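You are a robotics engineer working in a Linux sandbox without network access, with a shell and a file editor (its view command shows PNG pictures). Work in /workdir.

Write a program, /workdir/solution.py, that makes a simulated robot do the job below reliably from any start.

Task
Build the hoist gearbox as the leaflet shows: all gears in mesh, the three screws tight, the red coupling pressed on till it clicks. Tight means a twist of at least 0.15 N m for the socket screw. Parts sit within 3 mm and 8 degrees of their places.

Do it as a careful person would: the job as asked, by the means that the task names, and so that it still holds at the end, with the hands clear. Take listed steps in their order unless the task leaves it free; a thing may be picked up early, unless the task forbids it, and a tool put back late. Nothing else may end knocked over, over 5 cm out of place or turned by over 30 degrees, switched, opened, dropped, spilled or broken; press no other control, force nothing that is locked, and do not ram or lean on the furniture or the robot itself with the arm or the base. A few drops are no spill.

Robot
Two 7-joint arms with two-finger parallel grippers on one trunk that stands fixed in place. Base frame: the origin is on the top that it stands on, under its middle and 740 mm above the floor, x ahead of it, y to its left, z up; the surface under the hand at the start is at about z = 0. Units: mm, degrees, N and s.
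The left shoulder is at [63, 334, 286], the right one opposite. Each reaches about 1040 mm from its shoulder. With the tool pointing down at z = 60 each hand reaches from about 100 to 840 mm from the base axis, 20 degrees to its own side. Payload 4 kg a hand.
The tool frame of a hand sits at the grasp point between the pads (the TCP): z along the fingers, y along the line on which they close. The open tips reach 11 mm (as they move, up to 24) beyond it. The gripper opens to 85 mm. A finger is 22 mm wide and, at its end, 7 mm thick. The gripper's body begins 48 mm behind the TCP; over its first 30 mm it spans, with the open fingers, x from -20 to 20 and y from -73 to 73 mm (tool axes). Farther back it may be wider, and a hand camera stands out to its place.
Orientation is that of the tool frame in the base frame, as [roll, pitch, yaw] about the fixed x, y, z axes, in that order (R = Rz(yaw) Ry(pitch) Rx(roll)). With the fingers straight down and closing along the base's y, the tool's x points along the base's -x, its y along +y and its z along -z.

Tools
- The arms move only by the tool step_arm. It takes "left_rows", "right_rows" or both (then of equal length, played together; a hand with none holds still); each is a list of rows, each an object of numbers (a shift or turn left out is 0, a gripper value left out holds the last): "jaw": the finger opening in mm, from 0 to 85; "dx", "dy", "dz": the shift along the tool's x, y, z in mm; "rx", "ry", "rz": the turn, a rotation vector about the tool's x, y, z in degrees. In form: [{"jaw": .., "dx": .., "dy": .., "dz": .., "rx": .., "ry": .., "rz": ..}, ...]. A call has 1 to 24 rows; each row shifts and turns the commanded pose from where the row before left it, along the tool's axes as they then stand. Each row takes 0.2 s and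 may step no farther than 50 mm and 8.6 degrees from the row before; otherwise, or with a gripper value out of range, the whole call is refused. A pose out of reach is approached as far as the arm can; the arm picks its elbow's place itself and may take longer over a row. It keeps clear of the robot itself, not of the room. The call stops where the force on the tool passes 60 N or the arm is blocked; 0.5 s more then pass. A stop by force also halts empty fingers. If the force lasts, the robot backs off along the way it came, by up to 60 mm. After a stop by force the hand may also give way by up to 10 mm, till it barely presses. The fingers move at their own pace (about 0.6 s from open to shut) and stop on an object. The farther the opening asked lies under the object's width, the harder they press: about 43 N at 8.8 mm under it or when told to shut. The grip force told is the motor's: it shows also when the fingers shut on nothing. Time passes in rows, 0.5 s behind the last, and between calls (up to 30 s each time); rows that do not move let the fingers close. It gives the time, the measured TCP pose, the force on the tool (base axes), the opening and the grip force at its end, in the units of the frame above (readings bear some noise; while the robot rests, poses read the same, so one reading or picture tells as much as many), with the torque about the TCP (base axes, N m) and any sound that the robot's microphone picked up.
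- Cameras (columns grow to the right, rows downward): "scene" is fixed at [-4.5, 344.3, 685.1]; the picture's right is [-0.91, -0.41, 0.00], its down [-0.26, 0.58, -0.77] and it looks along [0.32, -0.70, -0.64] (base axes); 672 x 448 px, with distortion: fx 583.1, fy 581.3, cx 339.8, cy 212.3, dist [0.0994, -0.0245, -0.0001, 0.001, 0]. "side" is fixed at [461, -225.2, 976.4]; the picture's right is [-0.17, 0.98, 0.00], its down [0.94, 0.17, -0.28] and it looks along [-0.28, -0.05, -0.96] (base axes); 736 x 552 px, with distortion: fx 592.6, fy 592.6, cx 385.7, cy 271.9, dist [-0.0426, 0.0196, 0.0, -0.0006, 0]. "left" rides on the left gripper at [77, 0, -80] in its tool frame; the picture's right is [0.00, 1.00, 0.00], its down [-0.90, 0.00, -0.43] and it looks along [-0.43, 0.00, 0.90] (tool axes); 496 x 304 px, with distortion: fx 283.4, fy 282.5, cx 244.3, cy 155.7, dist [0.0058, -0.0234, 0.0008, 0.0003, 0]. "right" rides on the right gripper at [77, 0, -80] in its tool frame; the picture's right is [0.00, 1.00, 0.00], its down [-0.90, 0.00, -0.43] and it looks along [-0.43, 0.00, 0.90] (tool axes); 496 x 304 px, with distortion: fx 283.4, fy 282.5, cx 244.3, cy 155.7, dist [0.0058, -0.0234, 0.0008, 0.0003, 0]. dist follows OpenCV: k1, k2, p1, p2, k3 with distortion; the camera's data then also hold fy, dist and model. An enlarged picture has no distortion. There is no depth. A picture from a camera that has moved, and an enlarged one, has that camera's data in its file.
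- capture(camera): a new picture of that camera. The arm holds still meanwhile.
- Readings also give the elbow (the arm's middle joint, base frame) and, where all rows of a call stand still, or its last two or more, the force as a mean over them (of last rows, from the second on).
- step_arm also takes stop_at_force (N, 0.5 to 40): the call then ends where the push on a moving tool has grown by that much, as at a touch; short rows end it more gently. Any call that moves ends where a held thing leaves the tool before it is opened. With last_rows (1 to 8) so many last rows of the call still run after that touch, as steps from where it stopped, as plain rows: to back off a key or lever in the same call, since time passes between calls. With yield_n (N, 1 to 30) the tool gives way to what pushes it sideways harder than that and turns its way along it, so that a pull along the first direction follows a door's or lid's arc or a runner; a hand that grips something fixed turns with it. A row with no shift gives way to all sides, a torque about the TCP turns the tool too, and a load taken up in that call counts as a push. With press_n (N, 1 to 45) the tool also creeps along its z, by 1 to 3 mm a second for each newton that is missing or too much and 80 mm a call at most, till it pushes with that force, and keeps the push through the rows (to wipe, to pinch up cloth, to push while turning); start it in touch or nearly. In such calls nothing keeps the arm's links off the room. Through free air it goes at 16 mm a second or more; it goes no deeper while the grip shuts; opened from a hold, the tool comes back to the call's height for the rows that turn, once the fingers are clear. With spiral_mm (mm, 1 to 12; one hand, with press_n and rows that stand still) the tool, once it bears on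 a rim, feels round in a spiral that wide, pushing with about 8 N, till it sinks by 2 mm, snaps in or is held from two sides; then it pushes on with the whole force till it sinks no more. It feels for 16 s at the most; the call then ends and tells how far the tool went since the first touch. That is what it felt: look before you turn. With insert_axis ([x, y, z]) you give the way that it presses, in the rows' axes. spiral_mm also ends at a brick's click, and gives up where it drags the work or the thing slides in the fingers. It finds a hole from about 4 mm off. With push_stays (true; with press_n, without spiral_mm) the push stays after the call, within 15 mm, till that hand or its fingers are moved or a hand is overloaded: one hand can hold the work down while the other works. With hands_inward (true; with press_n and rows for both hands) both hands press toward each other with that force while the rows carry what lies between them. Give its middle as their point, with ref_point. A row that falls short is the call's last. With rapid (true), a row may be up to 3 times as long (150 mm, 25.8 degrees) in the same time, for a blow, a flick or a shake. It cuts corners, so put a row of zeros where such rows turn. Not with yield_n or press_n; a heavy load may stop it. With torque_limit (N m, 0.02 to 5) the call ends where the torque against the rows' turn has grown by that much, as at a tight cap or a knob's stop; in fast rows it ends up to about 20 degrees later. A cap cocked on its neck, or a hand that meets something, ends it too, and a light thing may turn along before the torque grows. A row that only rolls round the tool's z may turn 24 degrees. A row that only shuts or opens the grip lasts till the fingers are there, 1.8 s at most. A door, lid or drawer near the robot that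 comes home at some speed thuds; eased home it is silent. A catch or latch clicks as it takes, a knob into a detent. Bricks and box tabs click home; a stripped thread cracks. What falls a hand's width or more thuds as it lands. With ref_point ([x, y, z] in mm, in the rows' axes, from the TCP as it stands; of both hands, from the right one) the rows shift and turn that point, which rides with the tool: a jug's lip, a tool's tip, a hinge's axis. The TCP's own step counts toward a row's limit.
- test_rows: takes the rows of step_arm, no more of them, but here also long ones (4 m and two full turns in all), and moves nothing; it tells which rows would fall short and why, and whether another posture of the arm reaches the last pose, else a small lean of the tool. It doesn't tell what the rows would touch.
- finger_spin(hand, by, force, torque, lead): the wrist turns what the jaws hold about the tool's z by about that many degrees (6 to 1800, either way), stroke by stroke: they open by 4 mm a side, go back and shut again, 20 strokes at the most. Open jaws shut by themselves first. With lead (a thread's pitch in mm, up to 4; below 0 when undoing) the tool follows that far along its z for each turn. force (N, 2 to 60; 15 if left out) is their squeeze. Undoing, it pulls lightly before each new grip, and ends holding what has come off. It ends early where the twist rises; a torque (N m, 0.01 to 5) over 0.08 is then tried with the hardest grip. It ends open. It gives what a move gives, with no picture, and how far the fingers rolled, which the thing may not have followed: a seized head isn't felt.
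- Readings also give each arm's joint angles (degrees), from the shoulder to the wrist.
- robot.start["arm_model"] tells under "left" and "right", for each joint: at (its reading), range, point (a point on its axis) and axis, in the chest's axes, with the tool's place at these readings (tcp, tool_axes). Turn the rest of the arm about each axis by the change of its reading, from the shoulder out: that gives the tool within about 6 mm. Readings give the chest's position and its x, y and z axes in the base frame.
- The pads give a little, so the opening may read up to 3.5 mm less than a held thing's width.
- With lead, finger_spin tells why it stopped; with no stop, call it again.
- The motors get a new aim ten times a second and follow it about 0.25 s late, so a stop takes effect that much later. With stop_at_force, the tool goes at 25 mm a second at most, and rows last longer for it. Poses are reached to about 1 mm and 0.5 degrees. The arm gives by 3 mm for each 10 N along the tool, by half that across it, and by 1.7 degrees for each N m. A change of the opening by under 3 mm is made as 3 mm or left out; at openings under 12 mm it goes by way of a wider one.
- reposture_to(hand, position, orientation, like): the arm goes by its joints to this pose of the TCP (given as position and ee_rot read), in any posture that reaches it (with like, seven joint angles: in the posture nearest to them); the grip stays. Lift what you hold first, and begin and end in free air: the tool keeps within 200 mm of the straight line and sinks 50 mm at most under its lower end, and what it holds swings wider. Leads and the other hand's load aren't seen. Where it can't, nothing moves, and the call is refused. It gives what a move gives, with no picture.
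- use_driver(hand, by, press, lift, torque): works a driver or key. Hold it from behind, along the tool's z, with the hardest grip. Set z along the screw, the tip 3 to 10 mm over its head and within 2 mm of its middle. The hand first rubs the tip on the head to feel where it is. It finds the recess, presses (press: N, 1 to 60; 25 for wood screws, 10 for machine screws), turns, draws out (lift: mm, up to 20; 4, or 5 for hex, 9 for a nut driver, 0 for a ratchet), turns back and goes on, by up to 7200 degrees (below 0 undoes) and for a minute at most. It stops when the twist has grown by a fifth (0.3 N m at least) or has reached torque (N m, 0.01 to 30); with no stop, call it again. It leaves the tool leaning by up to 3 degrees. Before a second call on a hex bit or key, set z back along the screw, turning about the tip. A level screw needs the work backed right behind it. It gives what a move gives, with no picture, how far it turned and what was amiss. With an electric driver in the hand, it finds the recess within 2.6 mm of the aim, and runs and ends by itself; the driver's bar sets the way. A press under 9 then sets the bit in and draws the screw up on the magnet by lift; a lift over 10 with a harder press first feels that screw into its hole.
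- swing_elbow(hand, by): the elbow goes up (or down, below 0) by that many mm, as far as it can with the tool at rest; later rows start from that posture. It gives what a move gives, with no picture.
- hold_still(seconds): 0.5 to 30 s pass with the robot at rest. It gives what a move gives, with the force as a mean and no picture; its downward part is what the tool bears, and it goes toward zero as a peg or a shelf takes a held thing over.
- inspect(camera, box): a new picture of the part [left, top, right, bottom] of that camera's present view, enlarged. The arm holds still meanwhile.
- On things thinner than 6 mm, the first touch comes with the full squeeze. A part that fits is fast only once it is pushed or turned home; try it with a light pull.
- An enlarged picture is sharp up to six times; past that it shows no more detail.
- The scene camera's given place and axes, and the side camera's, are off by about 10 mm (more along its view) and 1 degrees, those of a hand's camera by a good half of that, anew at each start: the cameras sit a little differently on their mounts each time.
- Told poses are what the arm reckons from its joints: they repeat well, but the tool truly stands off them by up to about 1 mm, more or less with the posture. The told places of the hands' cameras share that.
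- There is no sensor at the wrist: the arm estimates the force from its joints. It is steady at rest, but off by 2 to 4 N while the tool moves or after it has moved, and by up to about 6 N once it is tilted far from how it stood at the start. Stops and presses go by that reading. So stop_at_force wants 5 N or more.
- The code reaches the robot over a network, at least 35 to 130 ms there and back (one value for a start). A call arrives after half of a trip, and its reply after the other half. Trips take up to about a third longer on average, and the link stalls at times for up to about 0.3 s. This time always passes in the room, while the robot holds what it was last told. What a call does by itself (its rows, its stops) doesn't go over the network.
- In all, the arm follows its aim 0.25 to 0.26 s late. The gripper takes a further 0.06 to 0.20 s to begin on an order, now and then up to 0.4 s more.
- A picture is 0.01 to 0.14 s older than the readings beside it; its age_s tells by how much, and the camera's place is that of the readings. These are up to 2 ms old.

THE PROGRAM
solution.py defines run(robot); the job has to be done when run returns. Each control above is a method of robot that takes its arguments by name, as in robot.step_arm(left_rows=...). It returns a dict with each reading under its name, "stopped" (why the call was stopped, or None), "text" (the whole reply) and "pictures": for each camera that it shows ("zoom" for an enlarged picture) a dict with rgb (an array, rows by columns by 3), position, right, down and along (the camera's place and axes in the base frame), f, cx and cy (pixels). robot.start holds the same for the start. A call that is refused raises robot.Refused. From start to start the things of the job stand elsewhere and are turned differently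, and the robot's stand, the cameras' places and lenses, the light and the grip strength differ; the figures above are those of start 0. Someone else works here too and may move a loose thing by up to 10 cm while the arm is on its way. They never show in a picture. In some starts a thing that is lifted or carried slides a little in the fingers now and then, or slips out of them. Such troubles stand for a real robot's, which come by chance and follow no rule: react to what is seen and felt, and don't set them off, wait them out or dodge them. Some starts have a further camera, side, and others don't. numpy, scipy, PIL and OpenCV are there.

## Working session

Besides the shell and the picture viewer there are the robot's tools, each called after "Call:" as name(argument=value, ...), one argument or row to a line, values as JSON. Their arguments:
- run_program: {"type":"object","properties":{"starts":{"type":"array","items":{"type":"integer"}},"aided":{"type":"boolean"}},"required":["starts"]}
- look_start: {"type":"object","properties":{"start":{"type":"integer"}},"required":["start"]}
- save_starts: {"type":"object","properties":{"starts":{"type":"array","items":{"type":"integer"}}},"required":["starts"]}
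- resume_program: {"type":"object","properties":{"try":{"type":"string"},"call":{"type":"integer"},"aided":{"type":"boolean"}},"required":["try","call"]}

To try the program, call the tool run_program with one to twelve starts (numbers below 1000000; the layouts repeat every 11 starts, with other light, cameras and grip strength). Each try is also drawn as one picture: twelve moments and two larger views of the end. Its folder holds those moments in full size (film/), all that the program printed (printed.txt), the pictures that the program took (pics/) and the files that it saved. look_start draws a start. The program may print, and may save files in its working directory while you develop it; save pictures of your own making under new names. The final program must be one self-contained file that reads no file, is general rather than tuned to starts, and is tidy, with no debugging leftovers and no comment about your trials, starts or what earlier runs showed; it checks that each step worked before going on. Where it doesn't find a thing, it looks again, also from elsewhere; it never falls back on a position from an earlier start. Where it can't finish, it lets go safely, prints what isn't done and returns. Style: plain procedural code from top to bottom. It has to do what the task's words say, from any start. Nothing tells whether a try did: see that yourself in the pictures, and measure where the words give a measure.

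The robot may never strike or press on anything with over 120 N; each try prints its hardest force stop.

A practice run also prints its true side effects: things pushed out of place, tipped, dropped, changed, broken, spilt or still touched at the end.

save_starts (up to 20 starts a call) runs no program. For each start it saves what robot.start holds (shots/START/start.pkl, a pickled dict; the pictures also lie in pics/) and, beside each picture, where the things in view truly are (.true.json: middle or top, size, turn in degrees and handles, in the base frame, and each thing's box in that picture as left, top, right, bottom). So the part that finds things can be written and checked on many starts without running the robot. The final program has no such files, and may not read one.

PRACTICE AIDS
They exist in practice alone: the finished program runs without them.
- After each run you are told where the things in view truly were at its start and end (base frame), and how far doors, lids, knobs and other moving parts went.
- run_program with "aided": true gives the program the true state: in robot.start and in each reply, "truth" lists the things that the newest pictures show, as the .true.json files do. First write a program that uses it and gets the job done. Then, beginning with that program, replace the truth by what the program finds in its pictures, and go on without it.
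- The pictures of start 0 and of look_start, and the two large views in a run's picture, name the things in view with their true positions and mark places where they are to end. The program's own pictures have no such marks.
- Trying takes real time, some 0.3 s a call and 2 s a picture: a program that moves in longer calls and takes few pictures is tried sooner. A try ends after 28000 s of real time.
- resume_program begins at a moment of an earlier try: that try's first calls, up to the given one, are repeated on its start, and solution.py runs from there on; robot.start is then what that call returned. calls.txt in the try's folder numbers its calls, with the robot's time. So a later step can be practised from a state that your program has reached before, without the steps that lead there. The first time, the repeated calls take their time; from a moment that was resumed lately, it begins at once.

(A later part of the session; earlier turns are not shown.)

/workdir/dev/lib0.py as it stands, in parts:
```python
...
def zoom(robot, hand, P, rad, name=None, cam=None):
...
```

Call:
run_program(
  starts=[500001,500002,500003,500004,500005,500006,500007,500008,500009,500010,500011,500012],
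)

```text
start 500001: the program ran to its end; ended at 1336 s after 652 calls; force stops 0; side effects: none; picture: runs/055_start500001/film.png
truly, at the start (base frame, mm): bronze bush middle [175.0, -223.0, 8.0], turned -116.0 degrees; bronze bush middle [251.0, -205.0, 8.0], turned -97.0 degrees; bronze bush middle [247.0, -307.0, 8.0], turned -115.0 degrees; bronze bush middle [280.0, -409.0, 8.0], turned -111.0 degrees; planet gear middle [111.0, -146.0, 8.0], turned -67.0 degrees; planet gear middle [187.0, -302.0, 8.0], turned -44.0 degrees; planet gear middle [171.0, -409.0, 8.0], turned -54.0 degrees; sun gear shaft middle [81.0, -452.0, 38.0], turned -71.0 degrees; ring gear middle [402.0, -449.0, 9.0], turned -88.0 degrees; gearbox cover middle [384.0, -280.0, 27.0], turned -30.0 degrees; socket screw middle [395.0, -35.0, 22.0], turned -90.0 degrees; socket screw middle [395.0, -75.0, 22.0], turned -90.0 degrees; socket screw middle [395.0, -115.0, 22.0], turned -90.0 degrees; drive coupling middle [238.0, -455.0, 15.0], turned -119.0 degrees; hex key middle [455.0, -75.0, 13.0], turned -90.0 degrees; leaflet middle [584.0, -215.0, 133.0], turned -90.0 degrees
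truly, at the end (base frame, mm): bronze bush middle [238.0, -119.0, 24.0], turned -107.0 degrees; bronze bush middle [255.0, -90.0, 24.0], turned -87.0 degrees; bronze bush middle [238.0, -61.0, 24.0], turned -54.0 degrees; bronze bush middle [289.0, -90.0, 24.0], turned -64.0 degrees; planet gear middle [289.0, -90.0, 24.0], turned -111.0 degrees; planet gear middle [238.0, -119.0, 24.0], turned -13.0 degrees; planet gear middle [239.0, -60.0, 24.0], turned 54.0 degrees; ring gear middle [256.0, -90.0, 25.0], turned -14.0 degrees; gearbox cover middle [244.0, -90.0, 43.0], turned -90.0 degrees; socket screw middle [296.0, -18.0, 28.0], turned -90.0 degrees; socket screw middle [172.0, -90.0, 28.0], turned 25.0 degrees; socket screw middle [296.0, -162.0, 28.0], turned 157.0 degrees; drive coupling middle [256.0, -90.0, 90.0], turned 4.0 degrees; leaflet middle [584.0, -215.0, 133.0], turned -90.0 degrees; hex key middle [455.0, -75.0, 13.0], turned -90.0 degrees; brake disc middle [390.0, 530.0, 10.0], turned -70.0 degrees
A try at fit_planet went wrong: it has slid in the fingers.
The gearbox is built.

start 500002: the program ran to its end; ended at 1224 s after 598 calls; force stops 0; side effects: none; picture: runs/055_start500002/film.png
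truly, at the start (base frame, mm): bronze bush middle [347.0, -148.0, 8.0], turned -74.0 degrees; bronze bush middle [261.0, -264.0, 8.0], turned -118.0 degrees; bronze bush middle [166.0, -335.0, 8.0], turned -62.0 degrees; bronze bush middle [230.0, -303.0, 8.0], turned -108.0 degrees; planet gear middle [106.0, -127.0, 8.0], turned -97.0 degrees; planet gear middle [70.0, -235.0, 8.0], turned -65.0 degrees; planet gear middle [165.0, -266.0, 8.0], turned -57.0 degrees; sun gear shaft middle [201.0, -507.0, 38.0], turned -101.0 degrees; ring gear middle [360.0, -459.0, 9.0], turned -89.0 degrees; gearbox cover middle [384.0, -280.0, 27.0], turned -30.0 degrees; socket screw middle [395.0, -35.0, 22.0], turned -90.0 degrees; socket screw middle [395.0, -75.0, 22.0], turned -90.0 degrees; socket screw middle [395.0, -115.0, 22.0], turned -90.0 degrees; drive coupling middle [208.0, -438.0, 15.0], turned -87.0 degrees; leaflet middle [588.0, -230.0, 133.0], turned -90.0 degrees; hex key middle [455.0, -75.0, 13.0], turned -90.0 degrees
truly, at the end (base frame, mm): bronze bush middle [255.0, -90.0, 24.0], turned -65.0 degrees; bronze bush middle [288.0, -90.0, 24.0], turned -63.0 degrees; bronze bush middle [238.0, -119.0, 24.0], turned 25.0 degrees; bronze bush middle [238.0, -60.0, 24.0], turned -4.0 degrees; planet gear middle [289.0, -90.0, 24.0], turned -135.0 degrees; planet gear middle [238.0, -119.0, 24.0], turned -111.0 degrees; planet gear middle [238.0, -60.0, 24.0], turned -39.0 degrees; sun gear shaft middle [255.0, -90.0, 54.0], turned -12.0 degrees; ring gear middle [256.0, -90.0, 25.0], turned -14.0 degrees; gearbox cover middle [243.0, -90.0, 43.0], turned -90.0 degrees; socket screw middle [296.0, -18.0, 28.0], turned -87.0 degrees; socket screw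 middle [172.0, -90.0, 28.0], turned 28.0 degrees; socket screw middle [297.0, -162.0, 28.0], turned 159.0 degrees; drive coupling middle [255.0, -90.0, 90.0], turned 0.0 degrees; leaflet middle [588.0, -230.0, 133.0], turned -90.0 degrees; hex key middle [455.0, -75.0, 13.0], turned -90.0 degrees
The gearbox is built.

start 500003: the program ran to its end; ended at 1479 s after 686 calls; force stops 0; side effects: none; picture: runs/055_start500003/film.png
truly, at the start (base frame, mm): bronze bush middle [260.0, -233.0, 8.0], turned -93.0 degrees; bronze bush middle [207.0, -280.0, 8.0], turned -85.0 degrees; bronze bush middle [259.0, -332.0, 8.0], turned -60.0 degrees; bronze bush middle [259.0, -412.0, 8.0], turned -93.0 degrees; planet gear middle [129.0, -220.0, 8.0], turned -85.0 degrees; planet gear middle [201.0, -204.0, 8.0], turned -84.0 degrees; planet gear middle [178.0, -330.0, 8.0], turned -76.0 degrees; sun gear shaft middle [92.0, -451.0, 38.0], turned -113.0 degrees; ring gear middle [363.0, -491.0, 9.0], turned -90.0 degrees; gearbox cover middle [384.0, -280.0, 27.0], turned -30.0 degrees; socket screw middle [395.0, -35.0, 22.0], turned -90.0 degrees; socket screw middle [395.0, -75.0, 22.0], turned -90.0 degrees; socket screw middle [395.0, -115.0, 22.0], turned -90.0 degrees; drive coupling middle [204.0, -419.0, 15.0], turned -58.0 degrees; hex key middle [455.0, -75.0, 13.0], turned -90.0 degrees; leaflet middle [584.0, -215.0, 133.0], turned -90.0 degrees
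truly, at the end (base frame, mm): bronze bush middle [255.0, -90.0, 24.0], turned -83.0 degrees; bronze bush middle [238.0, -119.0, 24.0], turned -57.0 degrees; bronze bush middle [238.0, -61.0, 24.0], turned 9.0 degrees; bronze bush middle [289.0, -90.0, 24.0], turned -31.0 degrees; planet gear middle [238.0, -61.0, 24.0], turned -87.0 degrees; planet gear middle [289.0, -90.0, 24.0], turned -88.0 degrees; planet gear middle [238.0, -119.0, 24.0], turned 105.0 degrees; ring gear middle [255.0, -90.0, 25.0], turned -5.0 degrees; gearbox cover middle [243.0, -90.0, 43.0], turned -91.0 degrees; socket screw middle [297.0, -18.0, 28.0], turned -95.0 degrees; socket screw middle [172.0, -90.0, 28.0], turned 26.0 degrees; socket screw middle [297.0, -162.0, 28.0], turned 128.0 degrees; drive coupling middle [255.0, -90.0, 91.0], turned -1.0 degrees; leaflet middle [584.0, -215.0, 133.0], turned -90.0 degrees; hex key middle [455.0, -75.0, 13.0], turned -90.0 degrees; brake disc middle [390.0, 530.0, 10.0], turned -70.0 degrees
A try at fit_planet went wrong: it has slid in the fingers.
A try at fit_planet went wrong: it slipped out of the fingers.
The gearbox is built.

start 500004: the program ran to its end; ended at 1288 s after 622 calls; force stops 0; side effects: none; picture: runs/055_start500004/film.png
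truly, at the start (base frame, mm): bronze bush middle [262.0, -236.0, 8.0], turned -71.0 degrees; bronze bush middle [235.0, -284.0, 8.0], turned -80.0 degrees; bronze bush middle [260.0, -327.0, 8.0], turned -88.0 degrees; bronze bush middle [220.0, -380.0, 8.0], turned -100.0 degrees; planet gear middle [208.0, -218.0, 8.0], turned -73.0 degrees; planet gear middle [131.0, -242.0, 8.0], turned -57.0 degrees; planet gear middle [174.0, -323.0, 8.0], turned -59.0 degrees; sun gear shaft middle [109.0, -415.0, 38.0], turned -123.0 degrees; ring gear middle [360.0, -448.0, 9.0], turned -91.0 degrees; gearbox cover middle [384.0, -280.0, 27.0], turned -30.0 degrees; socket screw middle [395.0, -35.0, 22.0], turned -90.0 degrees; socket screw middle [395.0, -75.0, 22.0], turned -90.0 degrees; socket screw middle [395.0, -115.0, 22.0], turned -90.0 degrees; drive coupling middle [245.0, -471.0, 15.0], turned -54.0 degrees; leaflet middle [584.0, -195.0, 133.0], turned -90.0 degrees; hex key middle [455.0, -75.0, 13.0], turned -90.0 degrees
truly, at the end (base frame, mm): bronze bush middle [255.0, -90.0, 24.0], turned -40.0 degrees; bronze bush middle [238.0, -60.0, 24.0], turned 42.0 degrees; bronze bush middle [289.0, -90.0, 24.0], turned 13.0 degrees; bronze bush middle [238.0, -119.0, 24.0], turned 13.0 degrees; planet gear middle [289.0, -90.0, 24.0], turned -62.0 degrees; planet gear middle [239.0, -60.0, 24.0], turned -63.0 degrees; planet gear middle [239.0, -119.0, 24.0], turned -15.0 degrees; sun gear shaft middle [255.0, -90.0, 54.0], turned -13.0 degrees; ring gear middle [255.0, -89.0, 25.0], turned -14.0 degrees; gearbox cover middle [244.0, -90.0, 43.0], turned -90.0 degrees; socket screw middle [296.0, -18.0, 28.0], turned -95.0 degrees; socket screw middle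 [172.0, -90.0, 28.0], turned 6.0 degrees; socket screw middle [297.0, -162.0, 28.0], turned 158.0 degrees; drive coupling middle [255.0, -90.0, 91.0], turned 0.0 degrees; leaflet middle [584.0, -195.0, 133.0], turned -90.0 degrees; hex key middle [455.0, -75.0, 13.0], turned -90.0 degrees
The gearbox is built.

start 500005: the program ran to its end; ended at 1561 s after 753 calls; force stops 0; side effects: none; picture: runs/055_start500005/film.png
truly, at the start (base frame, mm): bronze bush middle [171.0, -205.0, 8.0], turned -59.0 degrees; bronze bush middle [225.0, -207.0, 8.0], turned -126.0 degrees; bronze bush middle [214.0, -304.0, 8.0], turned -116.0 degrees; bronze bush middle [222.0, -260.0, 8.0], turned -102.0 degrees; planet gear middle [136.0, -145.0, 8.0], turned -75.0 degrees; planet gear middle [135.0, -263.0, 8.0], turned -94.0 degrees; planet gear middle [179.0, -367.0, 8.0], turned -65.0 degrees; sun gear shaft middle [210.0, -486.0, 38.0], turned -81.0 degrees; ring gear middle [371.0, -463.0, 9.0], turned -82.0 degrees; gearbox cover middle [384.0, -280.0, 27.0], turned -30.0 degrees; socket screw middle [395.0, -35.0, 22.0], turned -90.0 degrees; socket screw middle [395.0, -75.0, 22.0], turned -90.0 degrees; socket screw middle [395.0, -115.0, 22.0], turned -90.0 degrees; drive coupling middle [266.0, -501.0, 15.0], turned -87.0 degrees; hex key middle [455.0, -75.0, 13.0], turned -90.0 degrees; leaflet middle [584.0, -215.0, 133.0], turned -90.0 degrees
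truly, at the end (base frame, mm): bronze bush middle [289.0, -90.0, 24.0], turned -18.0 degrees; bronze bush middle [255.0, -90.0, 24.0], turned -121.0 degrees; bronze bush middle [238.0, -119.0, 24.0], turned -104.0 degrees; bronze bush middle [238.0, -61.0, 24.0], turned -61.0 degrees; planet gear middle [289.0, -90.0, 24.0], turned -172.0 degrees; planet gear middle [238.0, -119.0, 24.0], turned -100.0 degrees; planet gear middle [239.0, -60.0, 24.0], turned 44.0 degrees; sun gear shaft middle [255.0, -90.0, 54.0], turned 33.0 degrees; ring gear middle [255.0, -89.0, 25.0], turned -2.0 degrees; gearbox cover middle [243.0, -89.0, 43.0], turned -90.0 degrees; socket screw middle [296.0, -18.0, 28.0], turned -90.0 degrees; socket screw middle [172.0, -90.0, 28.0], turned 24.0 degrees; socket screw middle [296.0, -162.0, 28.0], turned 145.0 degrees; drive coupling middle [255.0, -90.0, 90.0], turned 4.0 degrees; leaflet middle [584.0, -215.0, 133.0], turned -90.0 degrees; hex key middle [455.0, -75.0, 13.0], turned -90.0 degrees
A try at fit_bush went wrong: it slipped out of the fingers.
A try at fit_planet went wrong: it slipped out of the fingers.
A try at fit_sun went wrong: it slipped out of the fingers.
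The gearbox is built.

start 500006: the program ran to its end; ended at 1274 s after 615 calls; force stops 0; side effects: none; picture: runs/055_start500006/film.png
truly, at the start (base frame, mm): bronze bush middle [334.0, -156.0, 8.0], turned -100.0 degrees; bronze bush middle [215.0, -190.0, 8.0], turned -82.0 degrees; bronze bush middle [132.0, -347.0, 8.0], turned -104.0 degrees; bronze bush middle [252.0, -342.0, 8.0], turned -84.0 degrees; planet gear middle [159.0, -160.0, 8.0], turned -67.0 degrees; planet gear middle [216.0, -269.0, 8.0], turned -93.0 degrees; planet gear middle [112.0, -250.0, 8.0], turned -92.0 degrees; sun gear shaft middle [188.0, -477.0, 38.0], turned -126.0 degrees; ring gear middle [383.0, -460.0, 9.0], turned -93.0 degrees; gearbox cover middle [384.0, -280.0, 27.0], turned -30.0 degrees; socket screw middle [395.0, -35.0, 22.0], turned -90.0 degrees; socket screw middle [395.0, -75.0, 22.0], turned -90.0 degrees; socket screw middle [395.0, -115.0, 22.0], turned -90.0 degrees; drive coupling middle [267.0, -500.0, 15.0], turned -84.0 degrees; leaflet middle [584.0, -215.0, 133.0], turned -90.0 degrees; soldering iron lead middle [831.0, -59.0, 174.0]
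truly, at the end (base frame, mm): bronze bush middle [255.0, -90.0, 24.0], turned -108.0 degrees; bronze bush middle [289.0, -90.0, 24.0], turned -111.0 degrees; bronze bush middle [238.0, -119.0, 24.0], turned -44.0 degrees; bronze bush middle [238.0, -61.0, 24.0], turned -2.0 degrees; planet gear middle [289.0, -90.0, 24.0], turned -89.0 degrees; planet gear middle [239.0, -60.0, 24.0], turned -65.0 degrees; planet gear middle [238.0, -119.0, 24.0], turned -112.0 degrees; sun gear shaft middle [255.0, -90.0, 54.0], turned -10.0 degrees; ring gear middle [255.0, -90.0, 25.0], turned -15.0 degrees; gearbox cover middle [244.0, -90.0, 43.0], turned -90.0 degrees; socket screw middle [296.0, -18.0, 28.0], turned -112.0 degrees; socket screw middle [172.0, -90.0, 28.0], turned 25.0 degrees; socket screw middle [297.0, -162.0, 28.0], turned 156.0 degrees; drive coupling middle [256.0, -90.0, 91.0], turned 2.0 degrees; leaflet middle [584.0, -215.0, 133.0], turned -90.0 degrees; hex key middle [455.0, -75.0, 13.0], turned -90.0 degrees
A try at fit_sun went wrong: it slipped out of the fingers.
The gearbox is built.

start 500007: the program ran to its end; ended at 1558 s after 813 calls; force stops 0; side effects: none; picture: runs/055_start500007/film.png
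truly, at the start (base frame, mm): bronze bush middle [252.0, -228.0, 8.0], turned -101.0 degrees; bronze bush middle [144.0, -215.0, 8.0], turned -67.0 degrees; bronze bush middle [233.0, -333.0, 8.0], turned -88.0 degrees; bronze bush middle [231.0, -376.0, 8.0], turned -120.0 degrees; planet gear middle [77.0, -105.0, 8.0], turned -89.0 degrees; planet gear middle [199.0, -222.0, 8.0], turned -66.0 degrees; planet gear middle [181.0, -320.0, 8.0], turned -72.0 degrees; sun gear shaft middle [125.0, -476.0, 38.0], turned -109.0 degrees; ring gear middle [377.0, -463.0, 9.0], turned -103.0 degrees; gearbox cover middle [384.0, -280.0, 27.0], turned -30.0 degrees; socket screw middle [395.0, -35.0, 22.0], turned -90.0 degrees; socket screw middle [395.0, -75.0, 22.0], turned -90.0 degrees; socket screw middle [395.0, -115.0, 22.0], turned -90.0 degrees; drive coupling middle [232.0, -488.0, 15.0], turned -81.0 degrees; hex key middle [455.0, -75.0, 13.0], turned -90.0 degrees; leaflet middle [586.0, -206.0, 133.0], turned -89.0 degrees
truly, at the end (base frame, mm): bronze bush middle [255.0, -90.0, 24.0], turned -52.0 degrees; bronze bush middle [238.0, -119.0, 24.0], turned -18.0 degrees; bronze bush middle [238.0, -61.0, 24.0], turned -7.0 degrees; bronze bush middle [289.0, -90.0, 24.0], turned -62.0 degrees; planet gear middle [289.0, -90.0, 24.0], turned -114.0 degrees; planet gear middle [238.0, -61.0, 24.0], turned -161.0 degrees; planet gear middle [239.0, -119.0, 24.0], turned -41.0 degrees; sun gear shaft middle [255.0, -90.0, 54.0], turned -8.0 degrees; ring gear middle [256.0, -90.0, 25.0], turned -6.0 degrees; gearbox cover middle [243.0, -90.0, 43.0], turned -90.0 degrees; socket screw middle [297.0, -18.0, 28.0], turned -87.0 degrees; socket screw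 middle [172.0, -90.0, 28.0], turned 30.0 degrees; socket screw middle [297.0, -162.0, 28.0], turned 162.0 degrees; drive coupling middle [255.0, -89.0, 91.0], turned 0.0 degrees; leaflet middle [586.0, -206.0, 133.0], turned -89.0 degrees; hex key middle [455.0, -75.0, 13.0], turned -90.0 degrees
A try at fit_ring went wrong: it has slid in the fingers.
A try at fit_ring went wrong: it has slid in the fingers.
A try at fit_ring went wrong: it has slid in the fingers.
A try at fit_planet went wrong: it slipped out of the fingers.
The gearbox is built.

start 500008: the program ran to its end; ended at 1492 s after 744 calls; force stops 0; side effects: none; picture: runs/055_start500008/film.png
truly, at the start (base frame, mm): bronze bush middle [174.0, -243.0, 8.0], turned -89.0 degrees; bronze bush middle [212.0, -237.0, 8.0], turned -118.0 degrees; bronze bush middle [209.0, -318.0, 8.0], turned -92.0 degrees; bronze bush middle [258.0, -355.0, 8.0], turned -75.0 degrees; planet gear middle [106.0, -130.0, 8.0], turned -117.0 degrees; planet gear middle [125.0, -206.0, 8.0], turned -84.0 degrees; planet gear middle [144.0, -302.0, 8.0], turned -91.0 degrees; sun gear shaft middle [69.0, -458.0, 38.0], turned -94.0 degrees; ring gear middle [401.0, -485.0, 9.0], turned -94.0 degrees; gearbox cover middle [384.0, -280.0, 27.0], turned -30.0 degrees; socket screw middle [395.0, -35.0, 22.0], turned -90.0 degrees; socket screw middle [395.0, -75.0, 22.0], turned -90.0 degrees; socket screw middle [395.0, -115.0, 22.0], turned -90.0 degrees; drive coupling middle [275.0, -441.0, 15.0], turned -73.0 degrees; hex key middle [455.0, -75.0, 13.0], turned -90.0 degrees; leaflet middle [584.0, -215.0, 133.0], turned -90.0 degrees
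truly, at the end (base frame, mm): bronze bush middle [238.0, -119.0, 24.0], turned -82.0 degrees; bronze bush middle [289.0, -90.0, 24.0], turned -102.0 degrees; bronze bush middle [238.0, -61.0, 24.0], turned -28.0 degrees; bronze bush middle [255.0, -90.0, 24.0], turned -7.0 degrees; planet gear middle [289.0, -90.0, 24.0], turned -160.0 degrees; planet gear middle [238.0, -61.0, 24.0], turned -86.0 degrees; planet gear middle [238.0, -119.0, 24.0], turned -61.0 degrees; sun gear shaft middle [255.0, -90.0, 54.0], turned 47.0 degrees; ring gear middle [256.0, -90.0, 25.0], turned -14.0 degrees; gearbox cover middle [244.0, -90.0, 43.0], turned -90.0 degrees; socket screw middle [297.0, -18.0, 28.0], turned -110.0 degrees; socket screw middle [172.0, -90.0, 28.0], turned 6.0 degrees; socket screw middle [296.0, -162.0, 28.0], turned 152.0 degrees; drive coupling middle [255.0, -90.0, 90.0], turned 1.0 degrees; leaflet middle [584.0, -215.0, 133.0], turned -90.0 degrees; hex key middle [455.0, -75.0, 13.0], turned -90.0 degrees
A try at fit_ring went wrong: it has slid in the fingers.
A try at fit_ring went wrong: it has slid in the fingers.
The gearbox is built.

start 500009: the program ran to its end; ended at 1460 s after 726 calls; force stops 0; side effects: none; picture: runs/055_start500009/film.png
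truly, at the start (base frame, mm): bronze bush middle [182.0, -167.0, 8.0], turned -115.0 degrees; bronze bush middle [158.0, -299.0, 8.0], turned -71.0 degrees; bronze bush middle [252.0, -332.0, 8.0], turned -69.0 degrees; bronze bush middle [259.0, -395.0, 8.0], turned -102.0 degrees; planet gear middle [83.0, -121.0, 8.0], turned -54.0 degrees; planet gear middle [212.0, -243.0, 8.0], turned -83.0 degrees; planet gear middle [204.0, -389.0, 8.0], turned -62.0 degrees; sun gear shaft middle [207.0, -499.0, 38.0], turned -78.0 degrees; ring gear middle [386.0, -459.0, 9.0], turned -94.0 degrees; gearbox cover middle [384.0, -280.0, 27.0], turned -30.0 degrees; socket screw middle [395.0, -35.0, 22.0], turned -90.0 degrees; socket screw middle [395.0, -75.0, 22.0], turned -90.0 degrees; socket screw middle [395.0, -115.0, 22.0], turned -90.0 degrees; drive coupling middle [150.0, -469.0, 15.0], turned -119.0 degrees; leaflet middle [584.0, -215.0, 133.0], turned -90.0 degrees; hex key middle [455.0, -75.0, 13.0], turned -90.0 degrees
truly, at the end (base frame, mm): bronze bush middle [289.0, -90.0, 24.0], turned -45.0 degrees; bronze bush middle [238.0, -119.0, 24.0], turned -41.0 degrees; bronze bush middle [238.0, -61.0, 24.0], turned 0.0 degrees; bronze bush middle [255.0, -90.0, 24.0], turned -101.0 degrees; planet gear middle [289.0, -90.0, 24.0], turned -85.0 degrees; planet gear middle [239.0, -60.0, 24.0], turned -62.0 degrees; planet gear middle [238.0, -119.0, 24.0], turned 10.0 degrees; sun gear shaft middle [255.0, -90.0, 54.0], turned 15.0 degrees; ring gear middle [255.0, -89.0, 25.0], turned -14.0 degrees; gearbox cover middle [244.0, -90.0, 43.0], turned -90.0 degrees; socket screw middle [296.0, -18.0, 28.0], turned -87.0 degrees; socket screw middle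 [172.0, -90.0, 28.0], turned 5.0 degrees; socket screw middle [297.0, -162.0, 28.0], turned 159.0 degrees; drive coupling middle [256.0, -90.0, 91.0], turned -1.0 degrees; leaflet middle [584.0, -215.0, 133.0], turned -90.0 degrees; hex key middle [455.0, -75.0, 13.0], turned -90.0 degrees
A try at fit_bush went wrong: it slipped out of the fingers.
The gearbox is built.

start 500010: the program ran to its end; ended at 1537 s after 732 calls; force stops 0; side effects: none; picture: runs/055_start500010/film.png
truly, at the start (base frame, mm): bronze bush middle [217.0, -247.0, 8.0], turned -73.0 degrees; bronze bush middle [254.0, -261.0, 8.0], turned -115.0 degrees; bronze bush middle [192.0, -202.0, 8.0], turned -95.0 degrees; bronze bush middle [198.0, -395.0, 8.0], turned -95.0 degrees; planet gear middle [59.0, -104.0, 8.0], turned -76.0 degrees; planet gear middle [101.0, -235.0, 8.0], turned -91.0 degrees; planet gear middle [210.0, -333.0, 8.0], turned -65.0 degrees; sun gear shaft middle [91.0, -422.0, 38.0], turned -119.0 degrees; ring gear middle [403.0, -467.0, 9.0], turned -89.0 degrees; gearbox cover middle [384.0, -280.0, 27.0], turned -30.0 degrees; socket screw middle [395.0, -35.0, 22.0], turned -90.0 degrees; socket screw middle [395.0, -75.0, 22.0], turned -90.0 degrees; socket screw middle [395.0, -115.0, 22.0], turned -90.0 degrees; drive coupling middle [237.0, -497.0, 15.0], turned -65.0 degrees; leaflet middle [584.0, -215.0, 133.0], turned -90.0 degrees; hex key middle [455.0, -75.0, 13.0], turned -90.0 degrees
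truly, at the end (base frame, mm): bronze bush middle [238.0, -61.0, 24.0], turned -36.0 degrees; bronze bush middle [255.0, -90.0, 24.0], turned -93.0 degrees; bronze bush middle [289.0, -90.0, 24.0], turned -96.0 degrees; bronze bush middle [238.0, -119.0, 24.0], turned -19.0 degrees; planet gear middle [238.0, -120.0, 24.0], turned -111.0 degrees; planet gear middle [239.0, -61.0, 24.0], turned -15.0 degrees; sun gear shaft middle [255.0, -90.0, 54.0], turned -10.0 degrees; ring gear middle [255.0, -90.0, 25.0], turned -14.0 degrees; gearbox cover middle [244.0, -90.0, 43.0], turned -90.0 degrees; socket screw middle [297.0, -18.0, 28.0], turned -87.0 degrees; socket screw middle [172.0, -90.0, 28.0], turned 28.0 degrees; socket screw middle [297.0, -162.0, 28.0], turned 160.0 degrees; drive coupling middle [256.0, -89.0, 91.0], turned 1.0 degrees; leaflet middle [584.0, -215.0, 133.0], turned -90.0 degrees; hex key middle [455.0, -75.0, 13.0], turned -90.0 degrees; leaflet middle [584.0, 305.0, 133.0], turned -90.0 degrees
A try at fit_planet went wrong: it slipped out of the fingers.
A try at fit_planet went wrong: it slipped out of the fingers.
The gearbox is built.

start 500011: the program ran to its end; ended at 1228 s after 608 calls; force stops 0; side effects: none; picture: runs/055_start500011/film.png
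truly, at the start (base frame, mm): bronze bush middle [220.0, -187.0, 8.0], turned -61.0 degrees; bronze bush middle [212.0, -313.0, 8.0], turned -87.0 degrees; bronze bush middle [217.0, -274.0, 8.0], turned -80.0 degrees; bronze bush middle [157.0, -269.0, 8.0], turned -55.0 degrees; planet gear middle [76.0, -102.0, 8.0], turned -121.0 degrees; planet gear middle [117.0, -191.0, 8.0], turned -41.0 degrees; planet gear middle [182.0, -363.0, 8.0], turned -98.0 degrees; sun gear shaft middle [193.0, -501.0, 38.0], turned -89.0 degrees; ring gear middle [361.0, -486.0, 9.0], turned -90.0 degrees; gearbox cover middle [384.0, -280.0, 27.0], turned -30.0 degrees; socket screw middle [395.0, -35.0, 22.0], turned -90.0 degrees; socket screw middle [395.0, -75.0, 22.0], turned -90.0 degrees; socket screw middle [395.0, -115.0, 22.0], turned -90.0 degrees; drive coupling middle [155.0, -424.0, 15.0], turned -107.0 degrees; hex key middle [455.0, -75.0, 13.0], turned -90.0 degrees; leaflet middle [584.0, -215.0, 133.0], turned -90.0 degrees
truly, at the end (base frame, mm): bronze bush middle [255.0, -90.0, 24.0], turned -132.0 degrees; bronze bush middle [238.0, -61.0, 24.0], turned -18.0 degrees; bronze bush middle [289.0, -90.0, 24.0], turned -59.0 degrees; bronze bush middle [238.0, -119.0, 24.0], turned -34.0 degrees; planet gear middle [289.0, -90.0, 24.0], turned -110.0 degrees; planet gear middle [238.0, -60.0, 24.0], turned -64.0 degrees; planet gear middle [239.0, -119.0, 24.0], turned -39.0 degrees; sun gear shaft middle [255.0, -90.0, 54.0], turned 18.0 degrees; ring gear middle [256.0, -90.0, 25.0], turned -6.0 degrees; gearbox cover middle [244.0, -90.0, 43.0], turned -90.0 degrees; socket screw middle [297.0, -18.0, 28.0], turned -103.0 degrees; socket screw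 middle [172.0, -90.0, 28.0], turned 26.0 degrees; socket screw middle [297.0, -162.0, 28.0], turned 159.0 degrees; drive coupling middle [255.0, -90.0, 91.0], turned 1.0 degrees; leaflet middle [584.0, -215.0, 133.0], turned -90.0 degrees; hex key middle [455.0, -75.0, 13.0], turned -90.0 degrees
The gearbox is built.

start 500012: the program ran to its end; ended at 1285 s after 626 calls; force stops 0; side effects: none; picture: runs/055_start500012/film.png
truly, at the start (base frame, mm): bronze bush middle [175.0, -223.0, 8.0], turned -116.0 degrees; bronze bush middle [251.0, -205.0, 8.0], turned -97.0 degrees; bronze bush middle [247.0, -307.0, 8.0], turned -115.0 degrees; bronze bush middle [280.0, -409.0, 8.0], turned -111.0 degrees; planet gear middle [111.0, -146.0, 8.0], turned -67.0 degrees; planet gear middle [187.0, -302.0, 8.0], turned -44.0 degrees; planet gear middle [171.0, -409.0, 8.0], turned -54.0 degrees; ring gear middle [402.0, -449.0, 9.0], turned -88.0 degrees; gearbox cover middle [384.0, -280.0, 27.0], turned -30.0 degrees; socket screw middle [395.0, -35.0, 22.0], turned -90.0 degrees; socket screw middle [395.0, -75.0, 22.0], turned -90.0 degrees; socket screw middle [395.0, -115.0, 22.0], turned -90.0 degrees; drive coupling middle [238.0, -455.0, 15.0], turned -119.0 degrees; hex key middle [455.0, -75.0, 13.0], turned -90.0 degrees; thrust washer middle [420.0, 145.0, 12.0], turned -90.0 degrees; grease seal middle [420.0, 215.0, 15.0], turned -90.0 degrees
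truly, at the end (base frame, mm): bronze bush middle [238.0, -119.0, 24.0], turned -106.0 degrees; bronze bush middle [289.0, -90.0, 24.0], turned -87.0 degrees; bronze bush middle [238.0, -61.0, 24.0], turned -44.0 degrees; bronze bush middle [255.0, -90.0, 24.0], turned -50.0 degrees; planet gear middle [289.0, -90.0, 24.0], turned -87.0 degrees; planet gear middle [238.0, -120.0, 24.0], turned -17.0 degrees; planet gear middle [238.0, -60.0, 24.0], turned 33.0 degrees; ring gear middle [256.0, -89.0, 25.0], turned -14.0 degrees; gearbox cover middle [244.0, -90.0, 43.0], turned -90.0 degrees; socket screw middle [296.0, -18.0, 28.0], turned -89.0 degrees; socket screw middle [172.0, -90.0, 28.0], turned 25.0 degrees; socket screw middle [297.0, -162.0, 28.0], turned 158.0 degrees; drive coupling middle [255.0, -89.0, 91.0], turned 1.0 degrees; leaflet middle [584.0, -215.0, 133.0], turned -90.0 degrees; hex key middle [455.0, -75.0, 13.0], turned -90.0 degrees; wheel hub middle [400.0, 345.0, 34.0], turned -90.0 degrees
The gearbox is built.
```

```bash
cd /workdir && python3 - <<'EOF'
import cv2,numpy as np,glob
ims=[]
for d in sorted(glob.glob('runs/049_*')+glob.glob('runs/055_*')):
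    fs=sorted(glob.glob(d+'/pics/*zoom.png'),key=lambda f:int(f.split('/')[-1].split('_')[0]))
    blue=[]
    for f in fs:
        a=cv2.imread(f,cv2.IMREAD_REDUCED_COLOR_4).astype(float); blue.append(((a[...,0]+2)/(a[...,2]+2)>1.3).mean()>0.15)
    i=next(i for i in range(len(fs)) if all(blue[i:i+3]))
    im=cv2.imread(fs[i-1])
    if '500010' in d: print(fs[i-1])
    im=cv2.resize(im[:,96:400],(240,240),interpolation=cv2.INTER_AREA); cv2.putText(im,d.split('start')[1],(3,16),0,.55,(0,0,255),2); ims.append(im)
cv2.imwrite('v/mesh.png',np.vstack([np.hstack(ims[i:i+6]) for i in range(0,24,6)]))
EOF
cat runs/049_*/printed.txt runs/055_*/printed.txt | sed 's/A try at fit_[a-z]* went wrong: //' | sort | uniq -c; grep -lE "slipped out|not in its hole" runs/049_*/printed.txt runs/055_*/printed.txt | wc -l
```

```text
runs/055_start500010/pics/368_zoom.png
     24 The gearbox is built.
      1 a screw was not found.
     12 it has slid in the fingers.
      3 it is no longer where it was.
      1 it is not in its hole.
     18 it slipped out of the fingers.
      2 the fingers met something.
      1 the grip missed.
10
```

View /workdir/v/mesh.png

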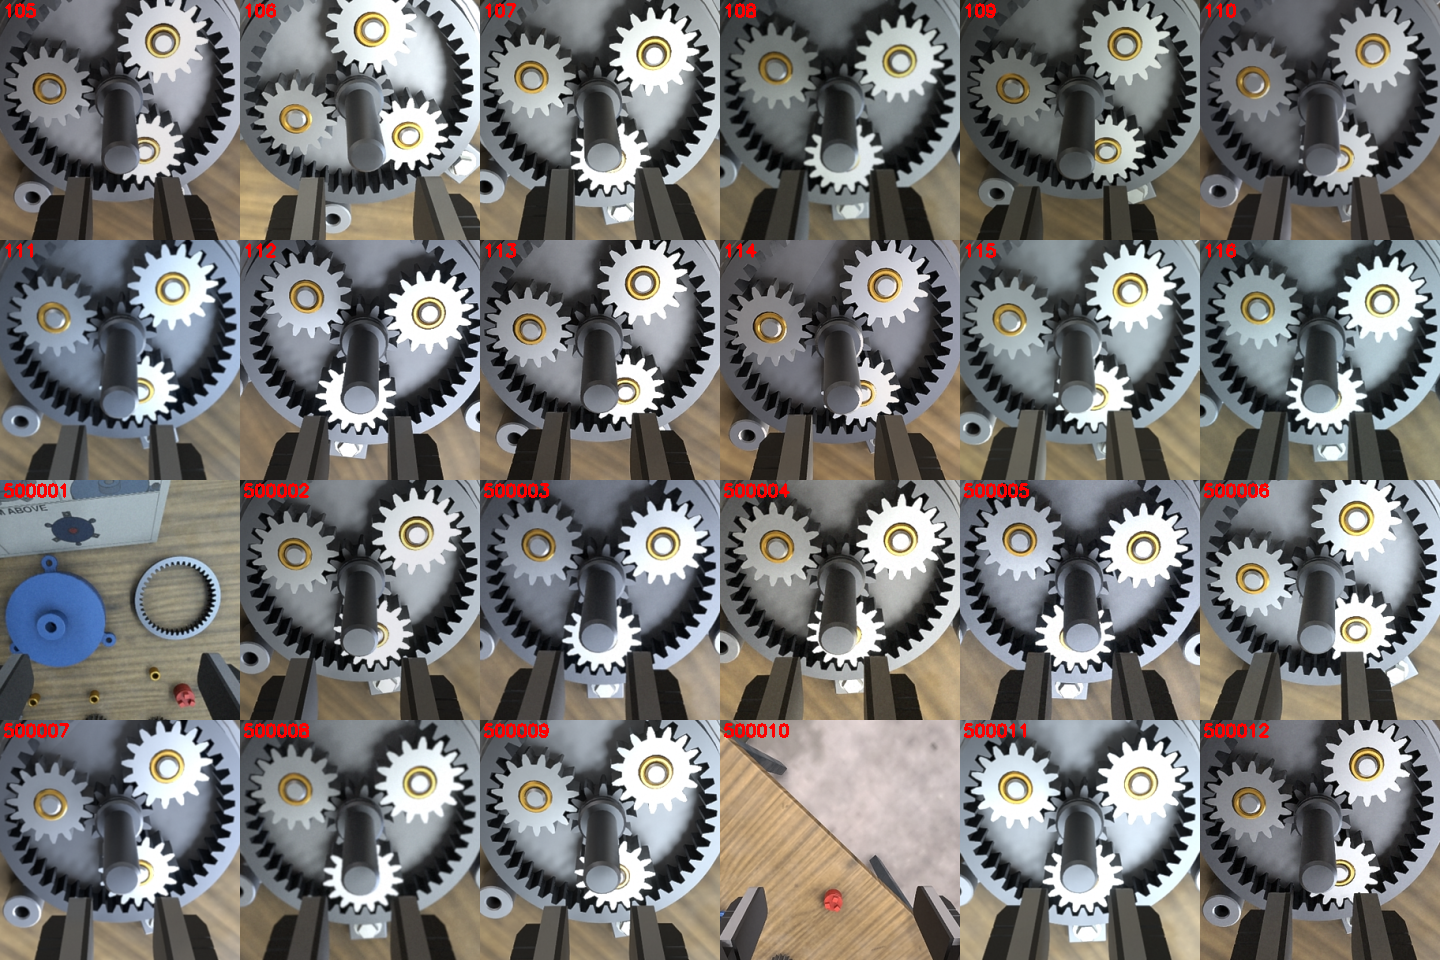

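```bash
cd /workdir && python3 - <<'EOF'
import cv2,numpy as np,glob
rows=[]
for s in (500001,500010):
    fs=sorted(glob.glob(f'runs/055_start{s}/pics/*zoom.png'),key=lambda f:int(f.split('/')[-1].split('_')[0]))
    ims=[cv2.resize(cv2.imread(f)[:,96:400],(240,240),interpolation=cv2.INTER_AREA) for f in fs[-29:-23]]
    cv2.putText(ims[0],str(s),(3,16),0,.55,(0,0,255),2); rows.append(np.hstack(ims))
ims=[]
for s in range(500001,500013):
    im=cv2.resize(cv2.imread(sorted(glob.glob(f'runs/055_start{s}/film/*'))[-1]),(360,240),interpolation=cv2.INTER_AREA); cv2.putText(im,str(s),(280,16),0,.55,(0,0,255),2); ims.append(im)
cv2.imwrite('v/mesh2.png',np.vstack(rows+[np.hstack(ims[i:i+4]) for i in range(0,12,4)]))
EOF
cmp solution.py runs/055_start500012/solution.py && echo final-in-place
```

```text
final-in-place
```

View /workdir/v/mesh2.png

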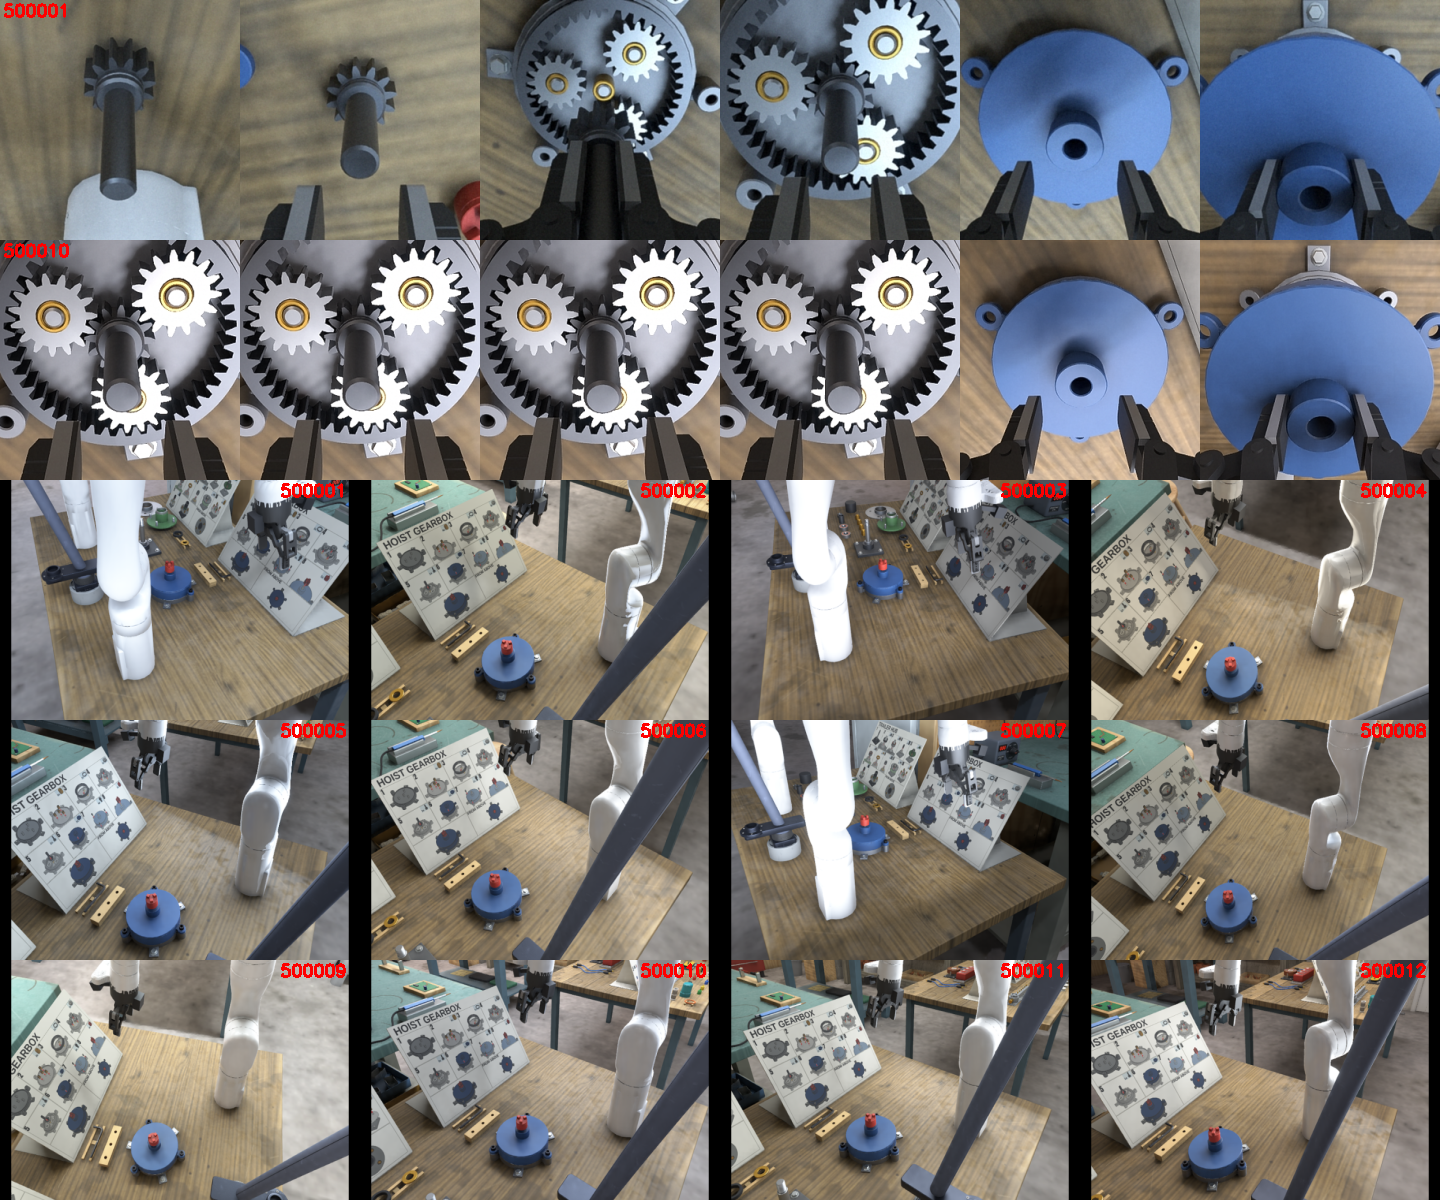

